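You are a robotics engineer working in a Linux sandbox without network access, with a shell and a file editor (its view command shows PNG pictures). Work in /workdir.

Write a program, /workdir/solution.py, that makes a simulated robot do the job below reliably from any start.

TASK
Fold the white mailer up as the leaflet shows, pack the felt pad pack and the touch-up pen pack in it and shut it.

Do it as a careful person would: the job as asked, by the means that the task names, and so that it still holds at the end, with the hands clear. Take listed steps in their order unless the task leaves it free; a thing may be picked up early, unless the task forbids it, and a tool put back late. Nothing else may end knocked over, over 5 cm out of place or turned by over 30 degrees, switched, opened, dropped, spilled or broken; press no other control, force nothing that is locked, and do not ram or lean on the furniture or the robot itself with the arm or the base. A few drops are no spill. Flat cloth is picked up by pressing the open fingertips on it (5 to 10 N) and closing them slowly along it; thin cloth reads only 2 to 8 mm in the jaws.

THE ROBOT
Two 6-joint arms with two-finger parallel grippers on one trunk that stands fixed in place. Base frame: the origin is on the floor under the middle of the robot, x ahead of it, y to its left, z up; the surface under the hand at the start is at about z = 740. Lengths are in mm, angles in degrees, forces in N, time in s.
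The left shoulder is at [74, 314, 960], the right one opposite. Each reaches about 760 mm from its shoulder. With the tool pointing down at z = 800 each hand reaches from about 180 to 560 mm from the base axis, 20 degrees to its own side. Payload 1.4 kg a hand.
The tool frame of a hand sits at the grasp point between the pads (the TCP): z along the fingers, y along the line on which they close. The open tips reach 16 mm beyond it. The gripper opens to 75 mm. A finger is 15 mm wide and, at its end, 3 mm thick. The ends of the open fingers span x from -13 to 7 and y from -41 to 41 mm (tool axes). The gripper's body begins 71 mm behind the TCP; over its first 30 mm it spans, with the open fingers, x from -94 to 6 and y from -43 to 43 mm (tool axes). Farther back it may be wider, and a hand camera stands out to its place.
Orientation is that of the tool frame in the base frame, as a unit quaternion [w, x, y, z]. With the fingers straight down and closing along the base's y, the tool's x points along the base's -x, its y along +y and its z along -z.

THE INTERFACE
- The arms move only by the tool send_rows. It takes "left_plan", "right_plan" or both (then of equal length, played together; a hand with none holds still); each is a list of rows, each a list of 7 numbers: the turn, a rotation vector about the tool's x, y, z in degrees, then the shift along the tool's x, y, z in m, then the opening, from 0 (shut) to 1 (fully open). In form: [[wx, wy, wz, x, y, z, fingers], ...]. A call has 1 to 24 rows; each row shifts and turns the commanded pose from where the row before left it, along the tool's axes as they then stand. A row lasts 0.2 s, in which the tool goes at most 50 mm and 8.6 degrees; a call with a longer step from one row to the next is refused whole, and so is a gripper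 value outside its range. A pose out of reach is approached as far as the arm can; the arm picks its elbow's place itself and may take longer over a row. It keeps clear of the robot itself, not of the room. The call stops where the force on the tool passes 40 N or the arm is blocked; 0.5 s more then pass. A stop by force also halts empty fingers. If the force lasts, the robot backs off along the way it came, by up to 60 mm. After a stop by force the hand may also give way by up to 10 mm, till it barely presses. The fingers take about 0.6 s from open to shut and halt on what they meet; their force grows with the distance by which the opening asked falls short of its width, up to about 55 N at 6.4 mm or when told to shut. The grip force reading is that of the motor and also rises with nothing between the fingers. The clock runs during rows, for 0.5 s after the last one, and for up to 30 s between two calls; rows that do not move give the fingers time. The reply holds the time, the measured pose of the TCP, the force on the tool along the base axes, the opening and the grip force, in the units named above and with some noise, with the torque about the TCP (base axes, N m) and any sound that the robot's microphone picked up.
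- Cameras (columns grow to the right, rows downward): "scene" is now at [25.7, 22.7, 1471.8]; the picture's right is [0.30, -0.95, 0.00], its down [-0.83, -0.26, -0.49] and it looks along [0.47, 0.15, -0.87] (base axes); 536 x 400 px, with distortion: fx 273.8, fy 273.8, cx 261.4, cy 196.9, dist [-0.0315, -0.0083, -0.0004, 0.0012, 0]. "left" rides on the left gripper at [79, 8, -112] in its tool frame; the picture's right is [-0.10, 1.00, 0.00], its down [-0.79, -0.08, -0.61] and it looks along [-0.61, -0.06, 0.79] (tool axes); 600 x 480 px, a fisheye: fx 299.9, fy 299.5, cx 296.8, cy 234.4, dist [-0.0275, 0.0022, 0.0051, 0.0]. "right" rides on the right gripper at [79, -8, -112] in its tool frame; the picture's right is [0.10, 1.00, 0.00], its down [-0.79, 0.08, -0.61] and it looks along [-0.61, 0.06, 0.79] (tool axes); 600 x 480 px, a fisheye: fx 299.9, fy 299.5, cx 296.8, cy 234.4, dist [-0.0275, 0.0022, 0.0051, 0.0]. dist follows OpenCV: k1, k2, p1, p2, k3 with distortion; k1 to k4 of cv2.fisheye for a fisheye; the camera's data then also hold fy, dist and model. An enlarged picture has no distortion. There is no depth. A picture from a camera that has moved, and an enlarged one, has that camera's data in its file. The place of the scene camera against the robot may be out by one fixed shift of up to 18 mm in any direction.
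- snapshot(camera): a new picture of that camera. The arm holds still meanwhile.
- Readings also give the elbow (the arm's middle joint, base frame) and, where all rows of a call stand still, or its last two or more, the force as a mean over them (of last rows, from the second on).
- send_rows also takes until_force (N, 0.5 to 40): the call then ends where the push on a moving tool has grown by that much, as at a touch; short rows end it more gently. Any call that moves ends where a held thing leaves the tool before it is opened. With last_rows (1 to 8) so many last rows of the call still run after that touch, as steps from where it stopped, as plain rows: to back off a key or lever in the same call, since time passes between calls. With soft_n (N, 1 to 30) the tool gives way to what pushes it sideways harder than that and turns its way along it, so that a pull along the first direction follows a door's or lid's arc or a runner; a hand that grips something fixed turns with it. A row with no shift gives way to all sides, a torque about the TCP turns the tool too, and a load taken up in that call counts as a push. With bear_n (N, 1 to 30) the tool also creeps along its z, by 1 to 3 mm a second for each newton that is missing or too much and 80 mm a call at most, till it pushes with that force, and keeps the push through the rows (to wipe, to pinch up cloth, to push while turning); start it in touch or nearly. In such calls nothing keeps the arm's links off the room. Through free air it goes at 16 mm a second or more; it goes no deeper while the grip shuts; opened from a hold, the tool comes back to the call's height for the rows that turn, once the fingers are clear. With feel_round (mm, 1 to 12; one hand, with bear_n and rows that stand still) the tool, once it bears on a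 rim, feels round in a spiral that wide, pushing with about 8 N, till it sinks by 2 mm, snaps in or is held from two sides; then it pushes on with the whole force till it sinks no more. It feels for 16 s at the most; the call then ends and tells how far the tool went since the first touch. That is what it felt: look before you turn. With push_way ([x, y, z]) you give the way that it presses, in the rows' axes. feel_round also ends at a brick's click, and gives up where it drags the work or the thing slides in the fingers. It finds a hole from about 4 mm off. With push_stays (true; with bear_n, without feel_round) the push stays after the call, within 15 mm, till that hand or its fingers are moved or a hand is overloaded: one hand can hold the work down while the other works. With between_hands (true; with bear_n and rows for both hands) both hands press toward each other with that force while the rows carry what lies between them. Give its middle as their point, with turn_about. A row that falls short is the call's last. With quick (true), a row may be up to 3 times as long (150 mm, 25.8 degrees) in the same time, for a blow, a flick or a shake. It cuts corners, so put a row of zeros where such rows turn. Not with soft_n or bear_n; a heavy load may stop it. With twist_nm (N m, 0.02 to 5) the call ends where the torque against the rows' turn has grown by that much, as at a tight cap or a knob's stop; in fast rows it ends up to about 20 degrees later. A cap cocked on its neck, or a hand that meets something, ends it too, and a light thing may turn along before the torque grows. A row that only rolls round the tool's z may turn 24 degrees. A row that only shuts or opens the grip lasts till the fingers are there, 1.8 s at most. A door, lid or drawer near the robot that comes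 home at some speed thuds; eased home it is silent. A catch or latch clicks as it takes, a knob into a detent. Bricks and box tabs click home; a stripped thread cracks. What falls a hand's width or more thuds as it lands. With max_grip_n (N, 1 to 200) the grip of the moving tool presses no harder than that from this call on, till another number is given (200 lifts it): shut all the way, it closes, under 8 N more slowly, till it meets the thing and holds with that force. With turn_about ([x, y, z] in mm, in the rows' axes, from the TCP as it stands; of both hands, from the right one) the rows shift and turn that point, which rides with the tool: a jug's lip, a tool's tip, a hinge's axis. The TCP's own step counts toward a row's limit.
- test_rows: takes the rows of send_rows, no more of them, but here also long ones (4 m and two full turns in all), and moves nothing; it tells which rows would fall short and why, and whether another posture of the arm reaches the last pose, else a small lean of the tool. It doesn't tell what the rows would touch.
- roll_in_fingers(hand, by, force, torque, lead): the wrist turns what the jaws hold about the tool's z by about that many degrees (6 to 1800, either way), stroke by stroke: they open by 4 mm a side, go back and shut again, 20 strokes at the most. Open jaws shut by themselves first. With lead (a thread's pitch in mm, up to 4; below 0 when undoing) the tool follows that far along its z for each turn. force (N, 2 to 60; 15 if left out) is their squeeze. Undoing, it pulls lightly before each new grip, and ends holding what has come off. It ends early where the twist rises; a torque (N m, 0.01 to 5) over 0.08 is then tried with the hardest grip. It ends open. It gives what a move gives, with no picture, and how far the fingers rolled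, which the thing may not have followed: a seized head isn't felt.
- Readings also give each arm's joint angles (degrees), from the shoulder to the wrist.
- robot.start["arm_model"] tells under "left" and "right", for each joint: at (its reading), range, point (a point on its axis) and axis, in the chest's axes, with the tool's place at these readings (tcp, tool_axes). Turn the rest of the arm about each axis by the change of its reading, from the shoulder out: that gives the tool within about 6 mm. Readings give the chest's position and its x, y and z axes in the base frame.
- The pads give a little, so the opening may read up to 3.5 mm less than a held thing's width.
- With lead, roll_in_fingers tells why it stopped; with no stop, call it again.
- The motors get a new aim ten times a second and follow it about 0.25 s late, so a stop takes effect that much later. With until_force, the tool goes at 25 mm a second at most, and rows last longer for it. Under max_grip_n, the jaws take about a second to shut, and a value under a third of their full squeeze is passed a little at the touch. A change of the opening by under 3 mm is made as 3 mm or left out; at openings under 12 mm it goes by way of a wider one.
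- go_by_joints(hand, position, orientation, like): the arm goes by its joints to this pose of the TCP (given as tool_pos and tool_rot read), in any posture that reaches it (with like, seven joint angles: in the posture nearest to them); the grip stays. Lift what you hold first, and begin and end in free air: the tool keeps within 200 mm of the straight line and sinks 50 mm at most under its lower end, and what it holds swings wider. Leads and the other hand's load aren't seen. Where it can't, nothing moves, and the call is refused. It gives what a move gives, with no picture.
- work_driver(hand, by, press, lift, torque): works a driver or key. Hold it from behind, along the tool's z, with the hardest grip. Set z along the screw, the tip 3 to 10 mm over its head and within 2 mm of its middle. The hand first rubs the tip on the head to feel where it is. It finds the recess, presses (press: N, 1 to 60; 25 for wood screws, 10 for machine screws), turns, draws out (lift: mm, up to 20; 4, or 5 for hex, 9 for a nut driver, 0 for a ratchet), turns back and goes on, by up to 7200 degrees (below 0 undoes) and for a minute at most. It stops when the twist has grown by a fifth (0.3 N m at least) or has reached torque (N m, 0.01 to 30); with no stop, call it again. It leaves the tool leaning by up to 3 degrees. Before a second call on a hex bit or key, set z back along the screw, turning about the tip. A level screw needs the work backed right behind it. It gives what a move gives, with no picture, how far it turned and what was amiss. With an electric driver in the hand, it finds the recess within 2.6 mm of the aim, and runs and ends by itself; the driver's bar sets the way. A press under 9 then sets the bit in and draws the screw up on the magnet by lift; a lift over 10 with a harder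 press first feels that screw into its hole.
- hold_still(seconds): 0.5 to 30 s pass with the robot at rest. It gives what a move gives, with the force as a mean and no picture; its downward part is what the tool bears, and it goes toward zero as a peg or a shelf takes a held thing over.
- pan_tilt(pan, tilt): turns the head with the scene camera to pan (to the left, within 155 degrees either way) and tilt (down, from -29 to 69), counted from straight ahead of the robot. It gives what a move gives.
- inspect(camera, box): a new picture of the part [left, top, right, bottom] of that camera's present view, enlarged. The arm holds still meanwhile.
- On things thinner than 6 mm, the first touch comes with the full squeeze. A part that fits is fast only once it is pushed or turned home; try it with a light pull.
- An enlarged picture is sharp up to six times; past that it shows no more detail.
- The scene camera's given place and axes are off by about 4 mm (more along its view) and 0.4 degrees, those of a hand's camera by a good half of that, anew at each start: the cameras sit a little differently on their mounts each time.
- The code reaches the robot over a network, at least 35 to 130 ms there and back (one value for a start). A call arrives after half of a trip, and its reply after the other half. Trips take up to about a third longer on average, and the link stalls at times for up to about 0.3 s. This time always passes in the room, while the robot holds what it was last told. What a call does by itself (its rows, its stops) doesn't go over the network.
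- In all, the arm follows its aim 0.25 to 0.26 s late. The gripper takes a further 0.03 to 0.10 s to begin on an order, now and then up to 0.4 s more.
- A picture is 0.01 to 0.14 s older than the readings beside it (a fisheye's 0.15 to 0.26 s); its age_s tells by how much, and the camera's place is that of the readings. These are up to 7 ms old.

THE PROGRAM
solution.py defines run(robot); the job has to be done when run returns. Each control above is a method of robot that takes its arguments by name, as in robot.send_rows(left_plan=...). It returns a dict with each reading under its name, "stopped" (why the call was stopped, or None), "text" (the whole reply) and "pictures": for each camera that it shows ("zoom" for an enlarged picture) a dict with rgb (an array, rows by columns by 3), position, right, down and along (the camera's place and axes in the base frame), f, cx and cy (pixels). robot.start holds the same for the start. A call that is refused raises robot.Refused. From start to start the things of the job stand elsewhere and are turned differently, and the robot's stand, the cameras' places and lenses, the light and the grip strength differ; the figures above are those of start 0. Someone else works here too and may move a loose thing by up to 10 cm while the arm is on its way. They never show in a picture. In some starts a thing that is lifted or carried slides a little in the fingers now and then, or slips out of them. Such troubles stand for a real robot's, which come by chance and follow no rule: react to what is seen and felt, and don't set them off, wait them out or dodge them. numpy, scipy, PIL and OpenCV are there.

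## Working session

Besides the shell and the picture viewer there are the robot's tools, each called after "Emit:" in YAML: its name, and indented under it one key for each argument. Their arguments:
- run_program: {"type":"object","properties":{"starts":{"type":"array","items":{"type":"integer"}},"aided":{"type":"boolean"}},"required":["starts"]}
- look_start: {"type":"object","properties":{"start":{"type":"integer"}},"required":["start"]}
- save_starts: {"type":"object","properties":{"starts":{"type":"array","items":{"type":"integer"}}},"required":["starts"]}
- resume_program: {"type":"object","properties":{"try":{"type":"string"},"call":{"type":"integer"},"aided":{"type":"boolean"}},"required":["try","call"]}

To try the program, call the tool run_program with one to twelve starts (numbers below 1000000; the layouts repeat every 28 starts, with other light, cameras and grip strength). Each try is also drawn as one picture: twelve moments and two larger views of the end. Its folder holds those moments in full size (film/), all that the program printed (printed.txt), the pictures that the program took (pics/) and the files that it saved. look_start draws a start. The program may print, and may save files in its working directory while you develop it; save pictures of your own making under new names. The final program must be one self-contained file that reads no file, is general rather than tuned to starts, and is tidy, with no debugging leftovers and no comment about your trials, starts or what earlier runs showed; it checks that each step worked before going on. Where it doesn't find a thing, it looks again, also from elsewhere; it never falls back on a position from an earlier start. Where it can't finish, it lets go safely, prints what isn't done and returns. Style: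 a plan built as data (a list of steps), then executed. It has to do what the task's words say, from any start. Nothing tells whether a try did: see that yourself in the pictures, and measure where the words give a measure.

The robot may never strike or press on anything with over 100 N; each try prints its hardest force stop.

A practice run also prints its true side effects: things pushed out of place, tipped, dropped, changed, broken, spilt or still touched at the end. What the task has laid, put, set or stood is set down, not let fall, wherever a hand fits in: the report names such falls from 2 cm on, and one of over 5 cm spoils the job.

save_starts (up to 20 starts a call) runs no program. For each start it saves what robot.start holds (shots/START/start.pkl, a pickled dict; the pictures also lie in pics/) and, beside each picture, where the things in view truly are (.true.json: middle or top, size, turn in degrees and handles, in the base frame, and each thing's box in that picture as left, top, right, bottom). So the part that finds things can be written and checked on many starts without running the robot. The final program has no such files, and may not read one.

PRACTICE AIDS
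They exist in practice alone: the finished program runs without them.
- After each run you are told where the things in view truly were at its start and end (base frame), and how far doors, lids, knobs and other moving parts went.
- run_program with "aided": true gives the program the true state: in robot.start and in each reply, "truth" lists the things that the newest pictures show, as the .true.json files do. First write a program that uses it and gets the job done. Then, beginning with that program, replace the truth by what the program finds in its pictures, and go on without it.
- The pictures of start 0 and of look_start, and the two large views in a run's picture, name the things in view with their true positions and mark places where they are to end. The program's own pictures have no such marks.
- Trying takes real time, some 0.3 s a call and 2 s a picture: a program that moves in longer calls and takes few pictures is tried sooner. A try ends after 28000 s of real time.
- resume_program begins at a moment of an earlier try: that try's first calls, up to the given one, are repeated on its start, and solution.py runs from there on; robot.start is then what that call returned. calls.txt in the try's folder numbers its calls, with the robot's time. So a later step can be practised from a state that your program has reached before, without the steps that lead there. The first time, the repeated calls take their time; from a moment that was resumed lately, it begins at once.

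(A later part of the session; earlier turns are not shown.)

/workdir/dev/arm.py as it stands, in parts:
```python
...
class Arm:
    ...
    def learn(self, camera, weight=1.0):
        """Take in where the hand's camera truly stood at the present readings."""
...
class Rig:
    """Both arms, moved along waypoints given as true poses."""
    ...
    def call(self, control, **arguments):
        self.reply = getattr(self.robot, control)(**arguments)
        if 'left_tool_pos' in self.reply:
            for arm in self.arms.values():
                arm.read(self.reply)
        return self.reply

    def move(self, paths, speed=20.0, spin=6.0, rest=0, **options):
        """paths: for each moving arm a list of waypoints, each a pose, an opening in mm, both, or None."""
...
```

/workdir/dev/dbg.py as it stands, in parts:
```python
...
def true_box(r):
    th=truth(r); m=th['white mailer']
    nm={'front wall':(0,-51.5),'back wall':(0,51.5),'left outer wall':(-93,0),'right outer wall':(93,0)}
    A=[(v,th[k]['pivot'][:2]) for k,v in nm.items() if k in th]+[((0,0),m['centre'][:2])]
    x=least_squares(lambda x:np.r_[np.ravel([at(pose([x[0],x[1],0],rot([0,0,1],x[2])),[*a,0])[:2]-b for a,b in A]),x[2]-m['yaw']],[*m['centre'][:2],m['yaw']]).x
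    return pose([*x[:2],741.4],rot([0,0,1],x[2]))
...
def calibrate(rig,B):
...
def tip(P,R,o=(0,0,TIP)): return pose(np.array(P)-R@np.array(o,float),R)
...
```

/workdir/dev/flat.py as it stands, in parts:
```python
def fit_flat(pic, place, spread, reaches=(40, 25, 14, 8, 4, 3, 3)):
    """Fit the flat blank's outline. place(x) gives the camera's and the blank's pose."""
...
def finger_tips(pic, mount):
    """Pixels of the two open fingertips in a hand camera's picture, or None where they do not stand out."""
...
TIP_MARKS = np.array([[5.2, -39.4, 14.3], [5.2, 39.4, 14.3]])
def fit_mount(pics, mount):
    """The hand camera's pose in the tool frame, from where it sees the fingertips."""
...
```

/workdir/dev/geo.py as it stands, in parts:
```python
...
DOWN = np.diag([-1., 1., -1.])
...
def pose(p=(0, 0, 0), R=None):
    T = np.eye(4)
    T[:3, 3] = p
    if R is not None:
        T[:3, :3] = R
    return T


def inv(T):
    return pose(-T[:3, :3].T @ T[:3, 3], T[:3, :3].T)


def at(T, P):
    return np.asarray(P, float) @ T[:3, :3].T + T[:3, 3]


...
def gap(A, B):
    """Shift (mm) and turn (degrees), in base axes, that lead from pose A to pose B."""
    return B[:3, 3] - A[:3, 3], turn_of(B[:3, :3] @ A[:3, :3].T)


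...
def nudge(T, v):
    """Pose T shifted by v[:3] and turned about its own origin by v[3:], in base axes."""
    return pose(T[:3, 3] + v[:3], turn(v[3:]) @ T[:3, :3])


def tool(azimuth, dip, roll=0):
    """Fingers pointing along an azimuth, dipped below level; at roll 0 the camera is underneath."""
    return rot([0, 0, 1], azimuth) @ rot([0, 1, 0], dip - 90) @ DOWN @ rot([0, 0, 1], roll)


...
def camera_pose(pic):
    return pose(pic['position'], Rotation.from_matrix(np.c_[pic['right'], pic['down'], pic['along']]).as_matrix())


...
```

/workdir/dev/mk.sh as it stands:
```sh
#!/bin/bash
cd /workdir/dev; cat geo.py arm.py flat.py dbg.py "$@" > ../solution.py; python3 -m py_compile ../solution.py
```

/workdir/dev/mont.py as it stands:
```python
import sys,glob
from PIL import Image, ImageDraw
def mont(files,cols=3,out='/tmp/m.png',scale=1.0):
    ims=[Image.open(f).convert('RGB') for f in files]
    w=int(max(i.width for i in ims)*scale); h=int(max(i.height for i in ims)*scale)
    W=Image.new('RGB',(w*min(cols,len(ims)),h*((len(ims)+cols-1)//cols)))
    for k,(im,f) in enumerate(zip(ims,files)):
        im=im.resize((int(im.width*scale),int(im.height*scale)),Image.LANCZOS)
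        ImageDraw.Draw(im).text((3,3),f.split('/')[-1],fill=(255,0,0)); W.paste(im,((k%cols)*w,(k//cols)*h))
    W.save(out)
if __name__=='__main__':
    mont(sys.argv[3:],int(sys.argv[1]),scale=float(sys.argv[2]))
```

Emit:
run_program:
  starts: [6]
  aided: true

```text
start 6: the program ran to its end; ended at 45 s after 33 calls; force stops 0; side effects: ck box back is still touched; picture: runs/010_start6/film.png
truly, at the start (base frame, mm): white mailer middle [450.0, -18.0, 741.0], turned -83.0 degrees; felt pad pack middle [523.0, -311.0, 748.0], turned -80.0 degrees; white mailer inside top [454.0, -18.0, 743.0], turned -83.0 degrees; touch-up pen pack middle [541.0, 303.0, 748.0], turned -81.0 degrees; white mailer right front ear middle [385.0, -139.0, 741.0], turned to -0.0 degrees (shut 90.0, open 0.0); white mailer front wall middle [370.0, -28.0, 741.0], turned to 0.0 degrees (shut 90.0, open 0.0); white mailer right outer wall middle [464.0, -140.0, 741.0], turned to -0.0 degrees (shut 90.0, open 0.0); white mailer right wall top middle [468.0, -172.0, 741.0], turned to -0.0 degrees (shut 90.0, open 0.0); white mailer right inner wall middle [472.0, -203.0, 741.0], turned to -0.0 degrees (shut 90.0, open 0.0); white mailer left front ear middle [359.0, 84.0, 741.0], turned to -0.0 degrees (shut 90.0, open 0.0); white mailer right back ear middle [542.0, -121.0, 741.0], turned to 0.0 degrees (shut 90.0, open 0.0); white mailer back wall middle [530.0, -9.0, 741.0], turned to -0.0 degrees (shut 90.0, open 0.0); white mailer left outer wall middle [436.0, 103.0, 741.0], turned to -0.0 degrees (shut 90.0, open 0.0); white mailer left wall top middle [432.0, 135.0, 741.0], turned to -0.0 degrees (shut 90.0, open 0.0); white mailer left back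 ear middle [516.0, 102.0, 741.0], turned to 0.0 degrees (shut 90.0, open 0.0); white mailer right lid wing middle [621.0, -102.0, 741.0], turned to 0.0 degrees (shut 90.0, open 0.0)
truly, at the end (base frame, mm): white mailer middle [453.0, -15.0, 742.0], turned -84.0 degrees; white mailer inside top [457.0, -15.0, 743.0], turned -84.0 degrees; touch-up pen pack middle [541.0, 303.0, 748.0], turned -81.0 degrees; white mailer back wall middle [533.0, -7.0, 741.0], turned to -0.0 degrees (shut 90.0, open 0.0); white mailer lid middle [612.0, 2.0, 741.0], turned to 0.0 degrees (shut 90.0, open 0.0); white mailer front wall middle [373.0, -24.0, 742.0], turned to -0.0 degrees (shut 90.0, open 0.0); white mailer left front ear middle [362.0, 88.0, 742.0], turned to 0.0 degrees (shut 90.0, open 0.0); white mailer right back ear middle [544.0, -118.0, 742.0], turned to 0.0 degrees (shut 90.0, open 0.0); white mailer left back ear middle [519.0, 105.0, 742.0], turned to 0.0 degrees (shut 90.0, open 0.0); white mailer right lid wing middle [623.0, -100.0, 742.0], turned to 0.0 degrees (shut 90.0, open 0.0); white mailer left lid wing middle [601.0, 105.0, 742.0], turned to 0.0 degrees (shut 90.0, open 0.0); white mailer right outer wall middle [467.0, -137.0, 742.0], turned to 0.0 degrees (shut 90.0, open 0.0); white mailer left outer wall middle [440.0, 106.0, 742.0], turned to 0.0 degrees (shut 90.0, open 0.0); white mailer tuck flap middle [686.0, 10.0, 742.0], turned to -0.0 degrees (shut 90.0, open 0.0); white mailer right wall top middle [470.0, -169.0, 742.0], turned to -0.0 degrees (shut 90.0, open 0.0); white mailer left wall top middle [436.0, 139.0, 742.0], turned to -0.0 degrees (shut 90.0, open 0.0)
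truly, parts that move: white mailer right front ear turns from 90 (shut) to 0 (open) degrees: -0 at the start, -0 to -0 on the way, -0 at the end; white mailer front wall turns from 90 (shut) to 0 (open) degrees: 0 at the start, 0 to 0 on the way, -0 at the end; white mailer right outer wall turns from 90 (shut) to 0 (open) degrees: -0 at the start, -0 to -0 on the way, 0 at the end; white mailer right wall top turns from 90 (shut) to 0 (open) degrees: -0 at the start, -0 to -0 on the way, -0 at the end; white mailer right inner wall turns from 90 (shut) to 0 (open) degrees: -0 at the start, -0 to -0 on the way, -0 at the end; white mailer left front ear turns from 90 (shut) to 0 (open) degrees: -0 at the start, -0 to -0 on the way, 0 at the end; white mailer right back ear turns from 90 (shut) to 0 (open) degrees: 0 at the start, 0 to 0 on the way, 0 at the end; white mailer back wall turns from 90 (shut) to 0 (open) degrees: -0 at the start, -0 to -0 on the way, -0 at the end
cal l 407 0.97 [ 14.1 -15.7  16.5] [-3.7 -5.8 -3.7]
cal r 390 0.94 [14.   5.7 11.5] [ 3.2 -1.4 -0.8]
cal l 449 0.96 [-0.6  4.6  0.6] [-0.3 -2.6 -1.3]
cal r 418 0.97 [ 0.5 -0.5  0.5] [0.4 0.6 0.4]
cal l 400 0.96 [-0.6  1.3 -0.2] [-0.1 -0.  -0.2]
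cal r 423 0.95 [ 0.3  0.  -0.5] [-0.1 -0.3 -0.1]
cal l 414 0.93 [ 1.2 -0.1 -1.9] [ 0.2  0.2 -0.2]
cal r 422 0.94 [ 2.   0.1 -2.5] [-0.1 -0.2  0.4]
cal l 389 0.97 [-0.   0.1 -0.2] [ 0.1 -0.3  0.1]
cal r 428 0.96 [-0.4 -0.3  0.1] [-0.2  0.3  0.2]
x  [452.0, -17.0, 742.0]
table [ -41.3 -117.4    2.9] [-9.5  0.  14.2]
[ -40.9 -110.1    3.5] [-10.6  -2.3  11.3]
    5 [ -40.2 -108.8    3.6] [-8.8 -0.9  9.7] 
    10 [ -40.4 -104.3    5. ] [-1.5 -0.1 -0.4] 
    20 [ -38.5 -100.5   12.7] [-0.4 -0.4 -0.6] 
    30 [-38.7 -96.1  22. ] [ 0.7 -2.4 -1.5] 
    45 [-39.5 -88.3  32.7] [-0.4 -0.2 -0.6] 
    60 [-40.4 -77.4  40.8] [-0.8  2.2  0.9] 
60  [453.0, -15.0, 742.0]
off  [453.0, -15.0, 742.0]
```

```bash
cd /workdir/runs/010_start6; ls film; python3 ../../dev/mont.py 3 1 $(ls pics/*zoom.png | head -2) film/06* film/07* film/08* film/09*
```

```text
00_0s.png
01_3s.png
02_3s.png
03_9s.png
04_15s.png
05_22s.png
06_22s.png
07_29s.png
08_35s.png
09_45s.png
10_45s.png
11_45s.png
```

View /tmp/m.png

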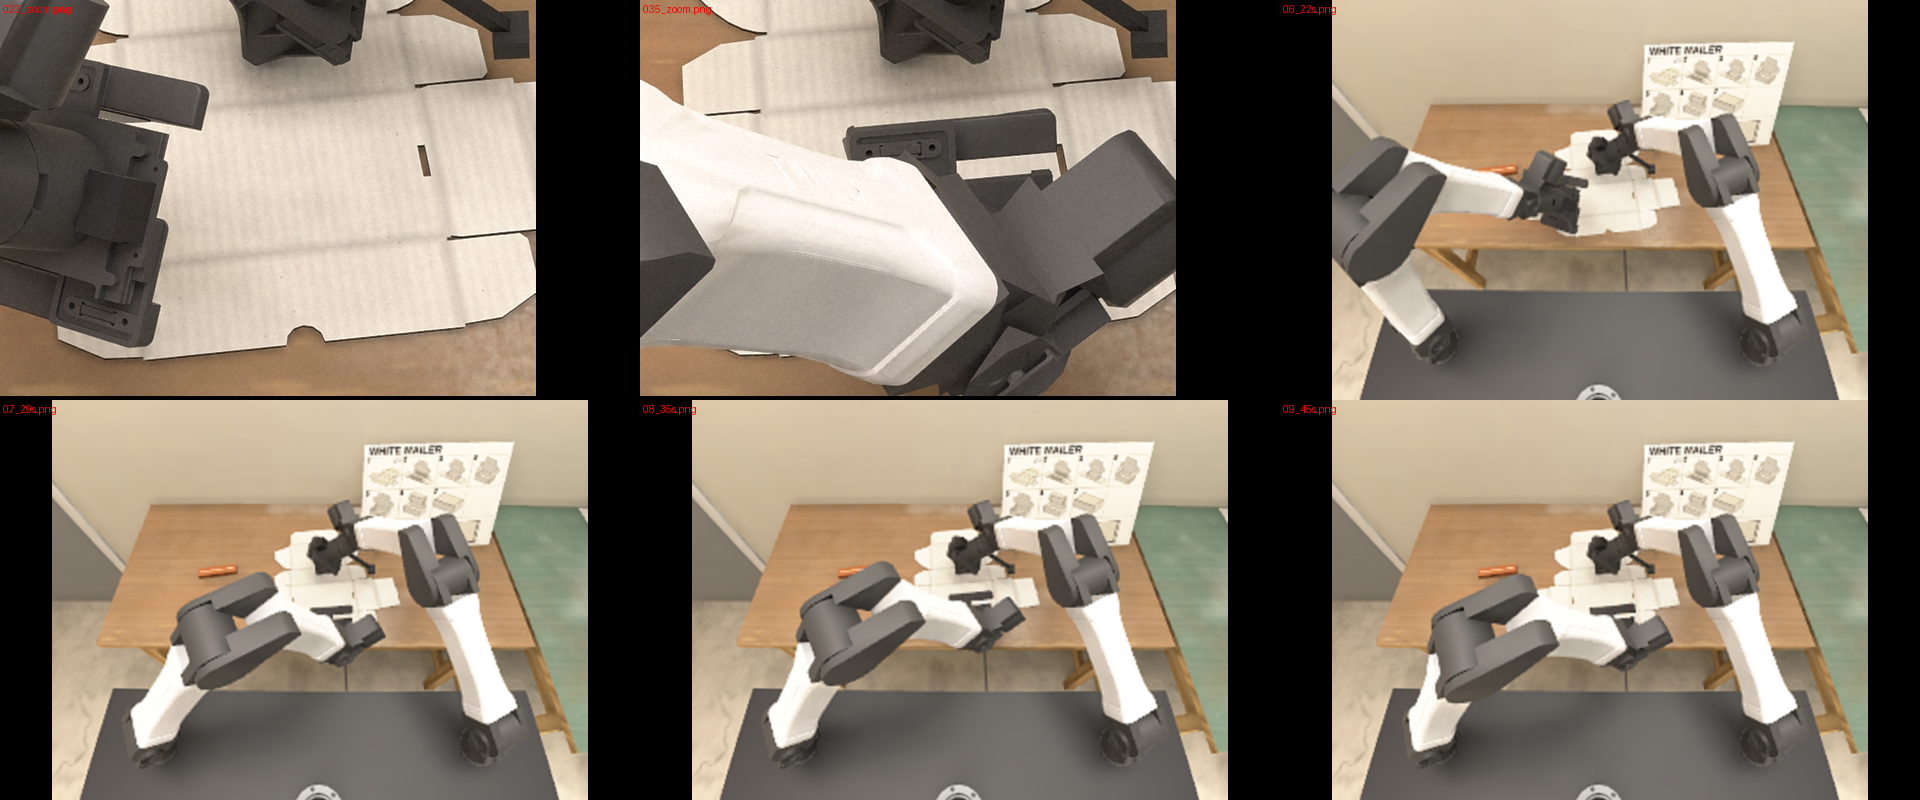

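```bash
cd /workdir/dev; cat > e6.py <<'EOF'
def run(robot):
    rig=Rig(robot); L,R=rig.left,rig.right; B=true_box(robot.start); t0=time.time()
    calibrate(rig,B); print(L.errors,R.errors,gap(inv(L.reading)@camera_pose(rig.call('snapshot',camera='left')['pictures']['left']),L.mount))
    Rb=B[:3,:3]; yaw=np.degrees(np.arctan2(Rb[1,1],Rb[0,1]))
    rig.move({R:[pose([250,-400,950],DOWN)]},speed=45)
    def meas(tag,o):
        pic=rig.call('snapshot',camera='left')['pictures']['left']; N=L.now
        C,_,n,fr=fit_flat(pic,lambda x:(nudge(N,x)@L.mount,B),np.array([8,8,8,4,4,4.]),(14,8,4,3,3))
        S=C@inv(L.mount); print(tag,'goal',at(inv(B)@L.goal,o),'est',at(inv(B)@N,o),'seen',at(inv(B)@S,o),gap(N,S)[1],n,round(fr,2),L.force)
    for az,dip,roll,P in ((0,45,90,(-40,-122)),(-45,45,90,(-130,-122)),(-90,35,-90,(-225,-25))):
        RL=tool(yaw+az,dip,roll) if az!=-45 else tool(yaw+az,dip,-90); o=(0,39*np.sign(-RL[2,1]),16); print(az,dip)
        rig.move({L:[(tip(at(B,[*P,70]),RL,o),75)]},speed=40,spin=8)
        for z in (20,8,4,1,-2,-5,-2,1,4):
            rig.move({L:[tip(at(B,[*P,z]),RL,o)]},speed=8,rest=2); meas(z,o)
        rig.move({L:[(tip(at(B,[*P,70]),RL,o),75)]},speed=40,spin=8)
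EOF
./mk.sh e6.py
```

```text
(no output)
```

Emit:
run_program:
  starts: [6]
  aided: true

```text
start 6: the program ran to its end; ended at 75 s after 80 calls; force stops 1, the hardest at 45 N; side effects: none; picture: runs/011_start6/film.png
truly, at the start (base frame, mm): white mailer middle [450.0, -18.0, 741.0], turned -83.0 degrees; felt pad pack middle [523.0, -311.0, 748.0], turned -80.0 degrees; white mailer inside top [454.0, -18.0, 743.0], turned -83.0 degrees; touch-up pen pack middle [541.0, 303.0, 748.0], turned -81.0 degrees; white mailer right front ear middle [385.0, -139.0, 741.0], turned to -0.0 degrees (shut 90.0, open 0.0); white mailer front wall middle [370.0, -28.0, 741.0], turned to 0.0 degrees (shut 90.0, open 0.0); white mailer right outer wall middle [464.0, -140.0, 741.0], turned to -0.0 degrees (shut 90.0, open 0.0); white mailer right wall top middle [468.0, -172.0, 741.0], turned to -0.0 degrees (shut 90.0, open 0.0); white mailer right inner wall middle [472.0, -203.0, 741.0], turned to -0.0 degrees (shut 90.0, open 0.0); white mailer left front ear middle [359.0, 84.0, 741.0], turned to -0.0 degrees (shut 90.0, open 0.0); white mailer right back ear middle [542.0, -121.0, 741.0], turned to 0.0 degrees (shut 90.0, open 0.0); white mailer back wall middle [530.0, -9.0, 741.0], turned to -0.0 degrees (shut 90.0, open 0.0); white mailer left outer wall middle [436.0, 103.0, 741.0], turned to -0.0 degrees (shut 90.0, open 0.0); white mailer left wall top middle [432.0, 135.0, 741.0], turned to -0.0 degrees (shut 90.0, open 0.0); white mailer left back ear middle [516.0, 102.0, 741.0], turned to 0.0 degrees (shut 90.0, open 0.0); white mailer right lid wing middle [621.0, -102.0, 741.0], turned to 0.0 degrees (shut 90.0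, open 0.0)
truly, at the end (base frame, mm): white mailer middle [450.0, -18.0, 741.0], turned -83.0 degrees; felt pad pack middle [523.0, -311.0, 748.0], turned -80.0 degrees; white mailer inside top [454.0, -18.0, 743.0], turned -83.0 degrees; touch-up pen pack middle [541.0, 303.0, 748.0], turned -81.0 degrees; white mailer left inner wall middle [429.0, 167.0, 741.0], turned to -0.0 degrees (shut 90.0, open 0.0); white mailer left wall top middle [432.0, 135.0, 741.0], turned to -0.0 degrees (shut 90.0, open 0.0); white mailer left outer wall middle [436.0, 103.0, 741.0], turned to -0.0 degrees (shut 90.0, open 0.0); white mailer left front ear middle [359.0, 84.0, 741.0], turned to -0.0 degrees (shut 90.0, open 0.0); white mailer left back ear middle [516.0, 102.0, 741.0], turned to 0.0 degrees (shut 90.0, open 0.0); white mailer left lid wing middle [597.0, 102.0, 741.0], turned to 0.0 degrees (shut 90.0, open 0.0); white mailer front wall middle [370.0, -28.0, 741.0], turned to 0.0 degrees (shut 90.0, open 0.0); white mailer back wall middle [530.0, -9.0, 741.0], turned to -0.0 degrees (shut 90.0, open 0.0); white mailer lid middle [609.0, 0.0, 741.0], turned to -0.0 degrees (shut 90.0, open 0.0); white mailer right front ear middle [385.0, -139.0, 741.0], turned to -0.0 degrees (shut 90.0, open 0.0); white mailer tuck flap middle [683.0, 9.0, 741.0], turned to -0.0 degrees (shut 90.0, open 0.0); white mailer right outer wall middle [464.0, -140.0, 741.0], turned to -0.0 degrees (shut 90.0, open 0.0)
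truly, parts that move: white mailer right front ear turns from 90 (shut) to 0 (open) degrees: -0 at the start, -0 to -0 on the way, -0 at the end; white mailer front wall turns from 90 (shut) to 0 (open) degrees: 0 at the start, 0 to 0 on the way, 0 at the end; white mailer right outer wall turns from 90 (shut) to 0 (open) degrees: -0 at the start, -0 to -0 on the way, -0 at the end; white mailer right wall top turns from 90 (shut) to 0 (open) degrees: -0 at the start, -0 to -0 on the way, -0 at the end; white mailer right inner wall turns from 90 (shut) to 0 (open) degrees: -0 at the start, -0 to -0 on the way, -0 at the end; white mailer left front ear turns from 90 (shut) to 0 (open) degrees: -0 at the start, -0 to -0 on the way, -0 at the end; white mailer right back ear turns from 90 (shut) to 0 (open) degrees: 0 at the start, 0 to 0 on the way, 0 at the end; white mailer back wall turns from 90 (shut) to 0 (open) degrees: -0 at the start, -0 to -0 on the way, -0 at the end
22.    1.] est [ -40.6 -122.4    3.3] seen [ -44.1 -123.3   -1.3] [0.9 0.2 0. ] 342 0.96 [-4.2 -0.9  6. ]
4 goal [ -40. -122.    4.] est [ -40.3 -122.3    4.2] seen [ -44.4 -122.8   -1.3] [0.9 0.2 0. ] 343 0.96 [-2.1 -1.1  0.9]
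-45 45
20 goal [-130. -122.   20.] est [-129.8 -123.5   19.1] seen [-133.5 -125.2   17.8] [ 0.   0.3 -0.4] 402 0.95 [-0.1 -0.4  1.2]
8 goal [-130. -122.    8.] est [-129.8 -123.     7. ] seen [-134.2 -126.1    5.2] [-0.   0.5 -0.3] 396 0.95 [-0.3 -0.4  1.2]
4 goal [-130. -122.    4.] est [-129.1 -123.2    3.5] seen [-134.  -126.     1.6] [ 0.   0.5 -0.2] 384 0.95 [-0.3  0.9  0.3]
1 goal [-130. -122.    1.] est [-129.1 -123.    -0. ] seen [-134.2 -126.3   -1.4] [ 0.1  0.6 -0.3] 359 0.96 [-1.9  2.3  4.3]
-2 goal [-130. -122.   -2.] est [-128.8 -123.4   -0.5] seen [-134.3 -126.4   -1.4] [-0.   0.5 -0.2] 357 0.94 [-6.9  6.1 12.7]
-5 goal [-128.3 -123.4    0.4] est [-128.3 -123.4    0.4] seen [-134.2 -126.5   -1.3] [ 0.1  0.5 -0.1] 366 0.95 [-4.3  4.5  6.6]
-2 goal [-130. -122.   -2.] est [-128.5 -123.1   -0.4] seen [-134.2 -126.4   -1.5] [-0.   0.6 -0.2] 351 0.98 [-8.3 13.1 17.4]
1 goal [-130. -122.    1.] est [-130.  -122.9    0.5] seen [-135.6 -125.7   -1.5] [-0.   0.5 -0.2] 356 0.95 [ 0.1  0.4 -2. ]
4 goal [-130. -122.    4.] est [-130.4 -122.8    2.5] seen [-135.5 -125.6    0.5] [-0.   0.5 -0.3] 370 0.97 [ 0.2  0.  -2. ]
-90 35
20 goal [-225.  -25.   20.] est [-225.4  -24.4   19.9] seen [-227.2  -27.5   20.7] [-0.4  0.5  0.2] 464 0.95 [ 0.1 -0.7  1.2]
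8 goal [-225.  -25.    8.] est [-225.9  -24.8    7. ] seen [-227.2  -28.2    7.6] [-0.4  0.5  0.2] 462 0.94 [-1.  -0.3  0.7]
4 goal [-225.  -25.    4.] est [-225.7  -24.1    3.1] seen [-227.1  -27.7    3.6] [-0.4  0.5  0.1] 451 0.95 [ 0.  -0.2  0.5]
1 goal [-225.  -25.    1.] est [-225.5  -24.8    0.1] seen [-227.2  -28.4    0.7] [-0.4  0.5  0.3] 447 0.94 [-0.5 -0.3  0.8]
-2 goal [-225.  -25.   -2.] est [-225.4  -25.7   -2. ] seen [-227.1  -29.1   -0.7] [-0.4  0.3  0.5] 446 0.95 [-2.3 -0.5  3.7]
-5 goal [-225.  -25.   -5.] est [-225.1  -25.9   -2.1] seen [-227.2  -29.1   -0.7] [-0.6  0.5  0.3] 446 0.94 [-1.3  3.1  6.7]
-2 goal [-225.  -25.   -2.] est [-225.1  -25.5   -1.6] seen [-227.2  -29.1   -0.7] [-0.6  0.6  0.4] 446 0.94 [-0.3  3.4  2.1]
1 goal [-225.  -25.    1.] est [-224.8  -24.7    0.6] seen [-226.6  -28.1    1.1] [-0.5  0.6  0.3] 439 0.93 [0.9 0.2 0.7]
4 goal [-225.  -25.    4.] est [-224.4  -24.8    3. ] seen [-226.2  -28.3    3.5] [-0.4  0.6  0.3] 460 0.94 [ 1.4  1.  -0.8]
```

```bash
cd /workdir/runs/011_start6; sed -n 11,16p printed.txt; python3 ../../dev/mont.py 3 0.8 $(ls pics/*left.png | tail -27 | awk 'NR%9==5')
```

```text
[-0.4 -1.2 -0.5 -3.6 -1.3 -4.1  0.   0.3  0.7 -9.8 -3.  -0.2] [-0.4 -0.6 -1.   0.7 -2.2  0.6  0.   0.3  0.6  5.6 -3.4 -3.8] (array([-0.2,  0.4, -0.2]), array([-0.1,  0.1,  0.3]))
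0 45
20 goal [ -40. -122.   20.] est [ -39.6 -123.7   19.1] seen [ -43.4 -123.7   14.1] [0.8 0.2 0.1] 374 0.94 [-1.1  0.4  0.5]
8 goal [ -40. -122.    8.] est [ -39.7 -123.4    7.8] seen [ -44.  -123.3    2.5] [0.9 0.2 0.2] 343 0.95 [0.7 0.9 1.3]
4 goal [ -40. -122.    4.] est [ -39.9 -123.3    3.7] seen [ -44.2 -123.3   -1.4] [0.7 0.3 0.1] 348 0.96 [-1.4  0.2  3.2]
1 goal [ -40. -122.    1.] est [ -40.2 -123.1    3.3] seen [ -44.2 -123.4   -1.4] [0.7 0.  0. ] 347 0.96 [-4.4  1.3  8.1]
```

View /tmp/m.png

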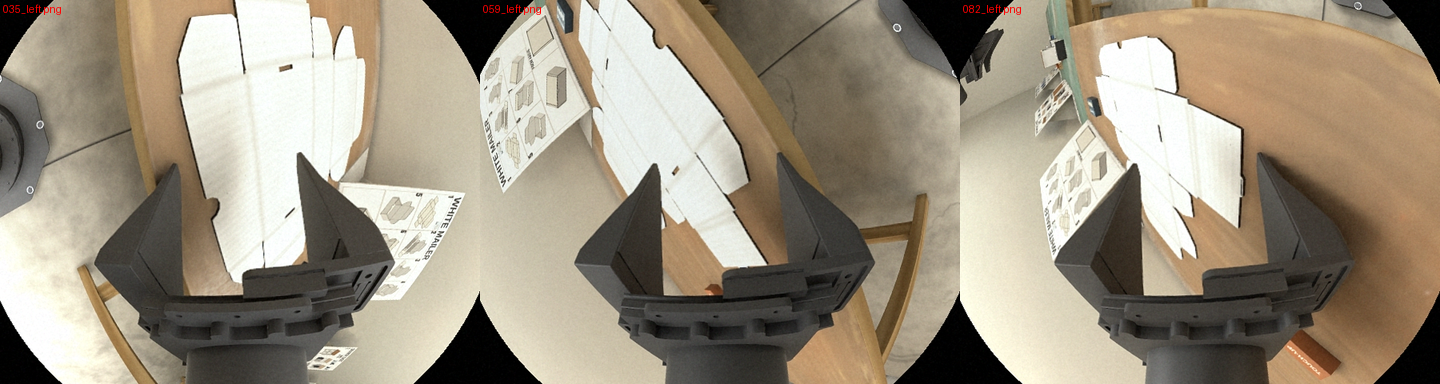

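```bash
cd /workdir/dev
cat > e7.py <<'EOF'
def run(robot):
    rig=Rig(robot); L,R=rig.left,rig.right; B=true_box(robot.start); c=B[:3,3]
    rig.move({a:[pose([250,a.side*420,950],DOWN)] for a in(L,R)},speed=45,spin=8)
    rng=np.random.default_rng(2); log=[]; con=[]
    for a in (L,R):
        rig.move({a:[pose(c+[-70,a.side*130,130],tool(-a.side*50,75,0))]},speed=45,spin=8,rest=2)
        for k in range(36):
            while True:
                az=rng.uniform(-20,120); dip=rng.uniform(35,90); roll=rng.uniform(-100,100)+45-az
                T=pose(c+[rng.uniform(-130,60),a.side*rng.uniform(-60,200),rng.uniform(50,130)],tool(-a.side*az,dip,a.side*roll))
                if at(T,[79,0,-112])[2]<830: continue
                try:
                    rig.move({a:[T]},speed=45,spin=8,rest=2); break
                except Trouble: pass
            pic=rig.call('snapshot',camera=a.name)['pictures'][a.name]
            if k==0: a.mount=fit_mount([pic],a.mount)
            N=a.now; C,_,n,fr=fit_flat(pic,lambda x:(nudge(N,x)@a.mount,B),np.array([8,8,8,4,4,4.]))
            if fr>.8 and n>150 and k<8: a.learn(C)
            log.append((a.name,a.q,a.reading,C@inv(a.mount),n,fr,a.command_q,a.force,camera_pose(pic),finger_tips(pic,a.mount)))
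        rig.move({a:[pose(c+[-70,a.side*130,130],tool(-a.side*50,75,0))]},speed=45,spin=8,rest=2)
        for P,az,dip,roll in (([0,0],60,60,0),([-30,120],90,40,-90),([-60,50],10,50,80)):
            Rt=tool(-a.side*az,dip,a.side*roll); P=c+[P[0],a.side*P[1],0]
            rig.move({a:[(tip(P+[0,0,70],Rt),0),tip(P+[0,0,15],Rt)]},speed=45,spin=8)
            for d in ([0,0,6],[0,0,3],[0,0,0],[0,0,-2],[0,0,-3],[3,0,-3],[-3,0,-3],[0,3,-3],[0,-3,-3],[0,0,-3]):
                rig.move({a:[tip(P+d,Rt)]},speed=3,rest=3); con.append((a.name,a.q,a.command_q,a.force,rig.reply[a.name+'_moment'],rig.reply['stopped']))
            rig.move({a:[(tip(P+[0,0,70],Rt),75)]},speed=45,spin=8)
        rig.move({a:[pose(c+[-70,a.side*130,130],tool(-a.side*50,75,0)),pose([250,a.side*420,950],DOWN)]},speed=45,spin=8)
    st={k:v for k,v in robot.start.items()}
    pickle.dump((st,log,con),open('log.pkl','wb'))
EOF
./mk.sh e7.py
```

```text
(no output)
```

Emit:
run_program:
  starts: [6,12]
  aided: true

```text
start 6: the program ran to its end; ended at 366 s after 224 calls; force stops 0; side effects: none; picture: runs/012_start6/film.png
truly, at the start (base frame, mm): white mailer middle [450.0, -18.0, 741.0], turned -83.0 degrees; felt pad pack middle [523.0, -311.0, 748.0], turned -80.0 degrees; white mailer inside top [454.0, -18.0, 743.0], turned -83.0 degrees; touch-up pen pack middle [541.0, 303.0, 748.0], turned -81.0 degrees; white mailer right front ear middle [385.0, -139.0, 741.0], turned to -0.0 degrees (shut 90.0, open 0.0); white mailer front wall middle [370.0, -28.0, 741.0], turned to 0.0 degrees (shut 90.0, open 0.0); white mailer right outer wall middle [464.0, -140.0, 741.0], turned to -0.0 degrees (shut 90.0, open 0.0); white mailer right wall top middle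 [468.0, -172.0, 741.0], turned to -0.0 degrees (shut 90.0, open 0.0); white mailer right inner wall middle [472.0, -203.0, 741.0], turned to -0.0 degrees (shut 90.0, open 0.0); white mailer left front ear middle [359.0, 84.0, 741.0], turned to -0.0 degrees (shut 90.0, open 0.0); white mailer right back ear middle [542.0, -121.0, 741.0], turned to 0.0 degrees (shut 90.0, open 0.0); white mailer back wall middle [530.0, -9.0, 741.0], turned to -0.0 degrees (shut 90.0, open 0.0); white mailer left outer wall middle [436.0, 103.0, 741.0], turned to -0.0 degrees (shut 90.0, open 0.0); white mailer left wall top middle [432.0, 135.0, 741.0], turned to -0.0 degrees (shut 90.0, open 0.0); white mailer left back ear middle [516.0, 102.0, 741.0], turned to 0.0 degrees (shut 90.0, open 0.0); white mailer right lid wing middle [621.0, -102.0, 741.0], turned to 0.0 degrees (shut 90.0, open 0.0)
truly, at the end (base frame, mm): white mailer middle [458.0, -12.0, 742.0], turned -84.0 degrees; felt pad pack middle [523.0, -311.0, 748.0], turned -80.0 degrees; white mailer inside top [462.0, -12.0, 743.0], turned -84.0 degrees; touch-up pen pack middle [541.0, 303.0, 748.0], turned -81.0 degrees; white mailer right inner wall middle [478.0, -197.0, 742.0], turned to -0.0 degrees (shut 90.0, open 0.0); white mailer right front ear middle [392.0, -132.0, 742.0], turned to 0.0 degrees (shut 90.0, open 0.0); white mailer left inner wall middle [439.0, 173.0, 742.0], turned to -0.0 degrees (shut 90.0, open 0.0); white mailer right wall top middle [475.0, -166.0, 742.0], turned to 0.0 degrees (shut 90.0, open 0.0); white mailer left wall top middle [442.0, 142.0, 742.0], turned to 0.1 degrees (shut 90.0, open 0.0); white mailer right outer wall middle [472.0, -134.0, 742.0], turned to 0.0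 degrees (shut 90.0, open 0.0); white mailer left front ear middle [368.0, 91.0, 742.0], turned to 0.0 degrees (shut 90.0, open 0.0); white mailer left outer wall middle [445.0, 110.0, 742.0], turned to -0.0 degrees (shut 90.0, open 0.0)
truly, parts that move: white mailer right front ear turns from 90 (shut) to 0 (open) degrees: -0 at the start, -0 to 0.1 on the way, 0 at the end; white mailer front wall turns from 90 (shut) to 0 (open) degrees: 0 at the start, 0 to 0 on the way, 0 at the end; white mailer right outer wall turns from 90 (shut) to 0 (open) degrees: -0 at the start, -0 to -0 on the way, 0 at the end; white mailer right wall top turns from 90 (shut) to 0 (open) degrees: -0 at the start, -0 to -0 on the way, 0 at the end; white mailer right inner wall turns from 90 (shut) to 0 (open) degrees: -0 at the start, -0 to -0 on the way, -0 at the end; white mailer left front ear turns from 90 (shut) to 0 (open) degrees: -0 at the start, -0 to -0 on the way, 0 at the end; white mailer right back ear turns from 90 (shut) to 0 (open) degrees: 0 at the start, 0 to 0 on the way, 0 at the end; white mailer back wall turns from 90 (shut) to 0 (open) degrees: -0 at the start, -0 to -0 on the way, -0 at the end

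start 12: the program ran to its end; ended at 350 s after 223 calls; force stops 0; side effects: none; picture: runs/012_start12/film.png
truly, at the start (base frame, mm): white mailer middle [414.0, 41.0, 741.0], turned -110.0 degrees; felt pad pack middle [382.0, -352.0, 748.0], turned -107.0 degrees; white mailer inside top [417.0, 39.0, 743.0], turned -110.0 degrees; touch-up pen pack middle [535.0, 360.0, 748.0], turned 144.0 degrees; white mailer front wall middle [338.0, 68.0, 741.0], turned to 0.0 degrees (shut 90.0, open 0.0); white mailer left front ear middle [378.0, 174.0, 741.0], turned to -0.0 degrees (shut 90.0, open 0.0); white mailer right front ear middle [301.0, -38.0, 741.0], turned to -0.0 degrees (shut 90.0, open 0.0); white mailer left outer wall middle [456.0, 156.0, 741.0], turned to -0.0 degrees (shut 90.0, open 0.0); white mailer right inner wall middle [350.0, -134.0, 741.0], turned to -0.0 degrees (shut 90.0, open 0.0); white mailer right wall top middle [361.0, -105.0, 741.0], turned to -0.0 degrees (shut 90.0, open 0.0); white mailer right outer wall middle [372.0, -74.0, 741.0], turned to -0.0 degrees (shut 90.0, open 0.0); white mailer left wall top middle [467.0, 186.0, 741.0], turned to -0.0 degrees (shut 90.0, open 0.0); white mailer left inner wall middle [478.0, 216.0, 741.0], turned to -0.0 degrees (shut 90.0, open 0.0); white mailer back wall middle [489.0, 13.0, 741.0], turned to -0.0 degrees (shut 90.0, open 0.0); white mailer left back ear middle [527.0, 119.0, 741.0], turned to 0.0 degrees (shut 90.0, open 0.0); white mailer right back ear middle [449.0, -92.0, 741.0], turned to 0.0 degrees (shut 90.0, open 0.0)
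truly, at the end (base frame, mm): white mailer middle [418.0, 43.0, 742.0], turned -110.0 degrees; felt pad pack middle [382.0, -352.0, 748.0], turned -107.0 degrees; white mailer inside top [421.0, 41.0, 743.0], turned -110.0 degrees; touch-up pen pack middle [535.0, 360.0, 748.0], turned 144.0 degrees; white mailer right inner wall middle [353.0, -132.0, 742.0], turned to 0.0 degrees (shut 90.0, open 0.0); white mailer left front ear middle [382.0, 176.0, 742.0], turned to 0.0 degrees (shut 90.0, open 0.0); white mailer right wall top middle [364.0, -102.0, 742.0], turned to 0.0 degrees (shut 90.0, open 0.0); mailer leaflet middle [611.0, -380.0, 873.0], turned -81.0 degrees; white mailer left inner wall middle [482.0, 218.0, 742.0], turned to -0.0 degrees (shut 90.0, open 0.0); white mailer right outer wall middle [375.0, -72.0, 742.0], turned to -0.0 degrees (shut 90.0, open 0.0); white mailer left wall top middle [471.0, 188.0, 742.0], turned to -0.0 degrees (shut 90.0, open 0.0); white mailer right front ear middle [305.0, -35.0, 742.0], turned to 0.0 degrees (shut 90.0, open 0.0); white mailer left outer wall middle [460.0, 158.0, 742.0], turned to 0.0 degrees (shut 90.0, open 0.0); white mailer right back ear middle [453.0, -90.0, 742.0], turned to 0.0 degrees (shut 90.0, open 0.0); white mailer front wall middle [342.0, 71.0, 742.0], turned to 0.0 degrees (shut 90.0, open 0.0); white mailer right lid wing middle [532.0, -109.0, 742.0], turned to 0.0 degrees (shut 90.0, open 0.0)
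truly, parts that move: white mailer front wall turns from 90 (shut) to 0 (open) degrees: 0 at the start, 0 to 0 on the way, 0 at the end; white mailer left front ear turns from 90 (shut) to 0 (open) degrees: -0 at the start, -0 to -0 on the way, 0 at the end; white mailer right front ear turns from 90 (shut) to 0 (open) degrees: -0 at the start, -0 to -0 on the way, 0 at the end; white mailer left outer wall turns from 90 (shut) to 0 (open) degrees: -0 at the start, -0 to -0 on the way, 0 at the end; white mailer right inner wall turns from 90 (shut) to 0 (open) degrees: -0 at the start, -0 to -0 on the way, 0 at the end; white mailer right wall top turns from 90 (shut) to 0 (open) degrees: -0 at the start, -0 to -0 on the way, 0 at the end; white mailer right outer wall turns from 90 (shut) to 0 (open) degrees: -0 at the start, -0 to -0 on the way, -0 at the end; white mailer left wall top turns from 90 (shut) to 0 (open) degrees: -0 at the start, -0 to -0 on the way, -0 at the end
```

```bash
cd /workdir; ls; ls dev runs
```

```text
__pycache__
dev
pics
runs
shots
solution.py
start0
dev:
arm.py
cal1.py
cal2.py
cal3.py
dbg.py
e1.py
e2.py
e3.py
e4.py
e5.py
e6.py
e7.py
fake.py
flat.py
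geo.py
lib0.py
mk.sh
mont.py
reach.py
tips.py
util.py

runs:
002_start0
003_start3
004_start12
004_start3
004_start6
005_start12
005_start6
006_start6
007_start6
008_start6
009_start6
010_start6
011_start6
012_start12
012_start6
```

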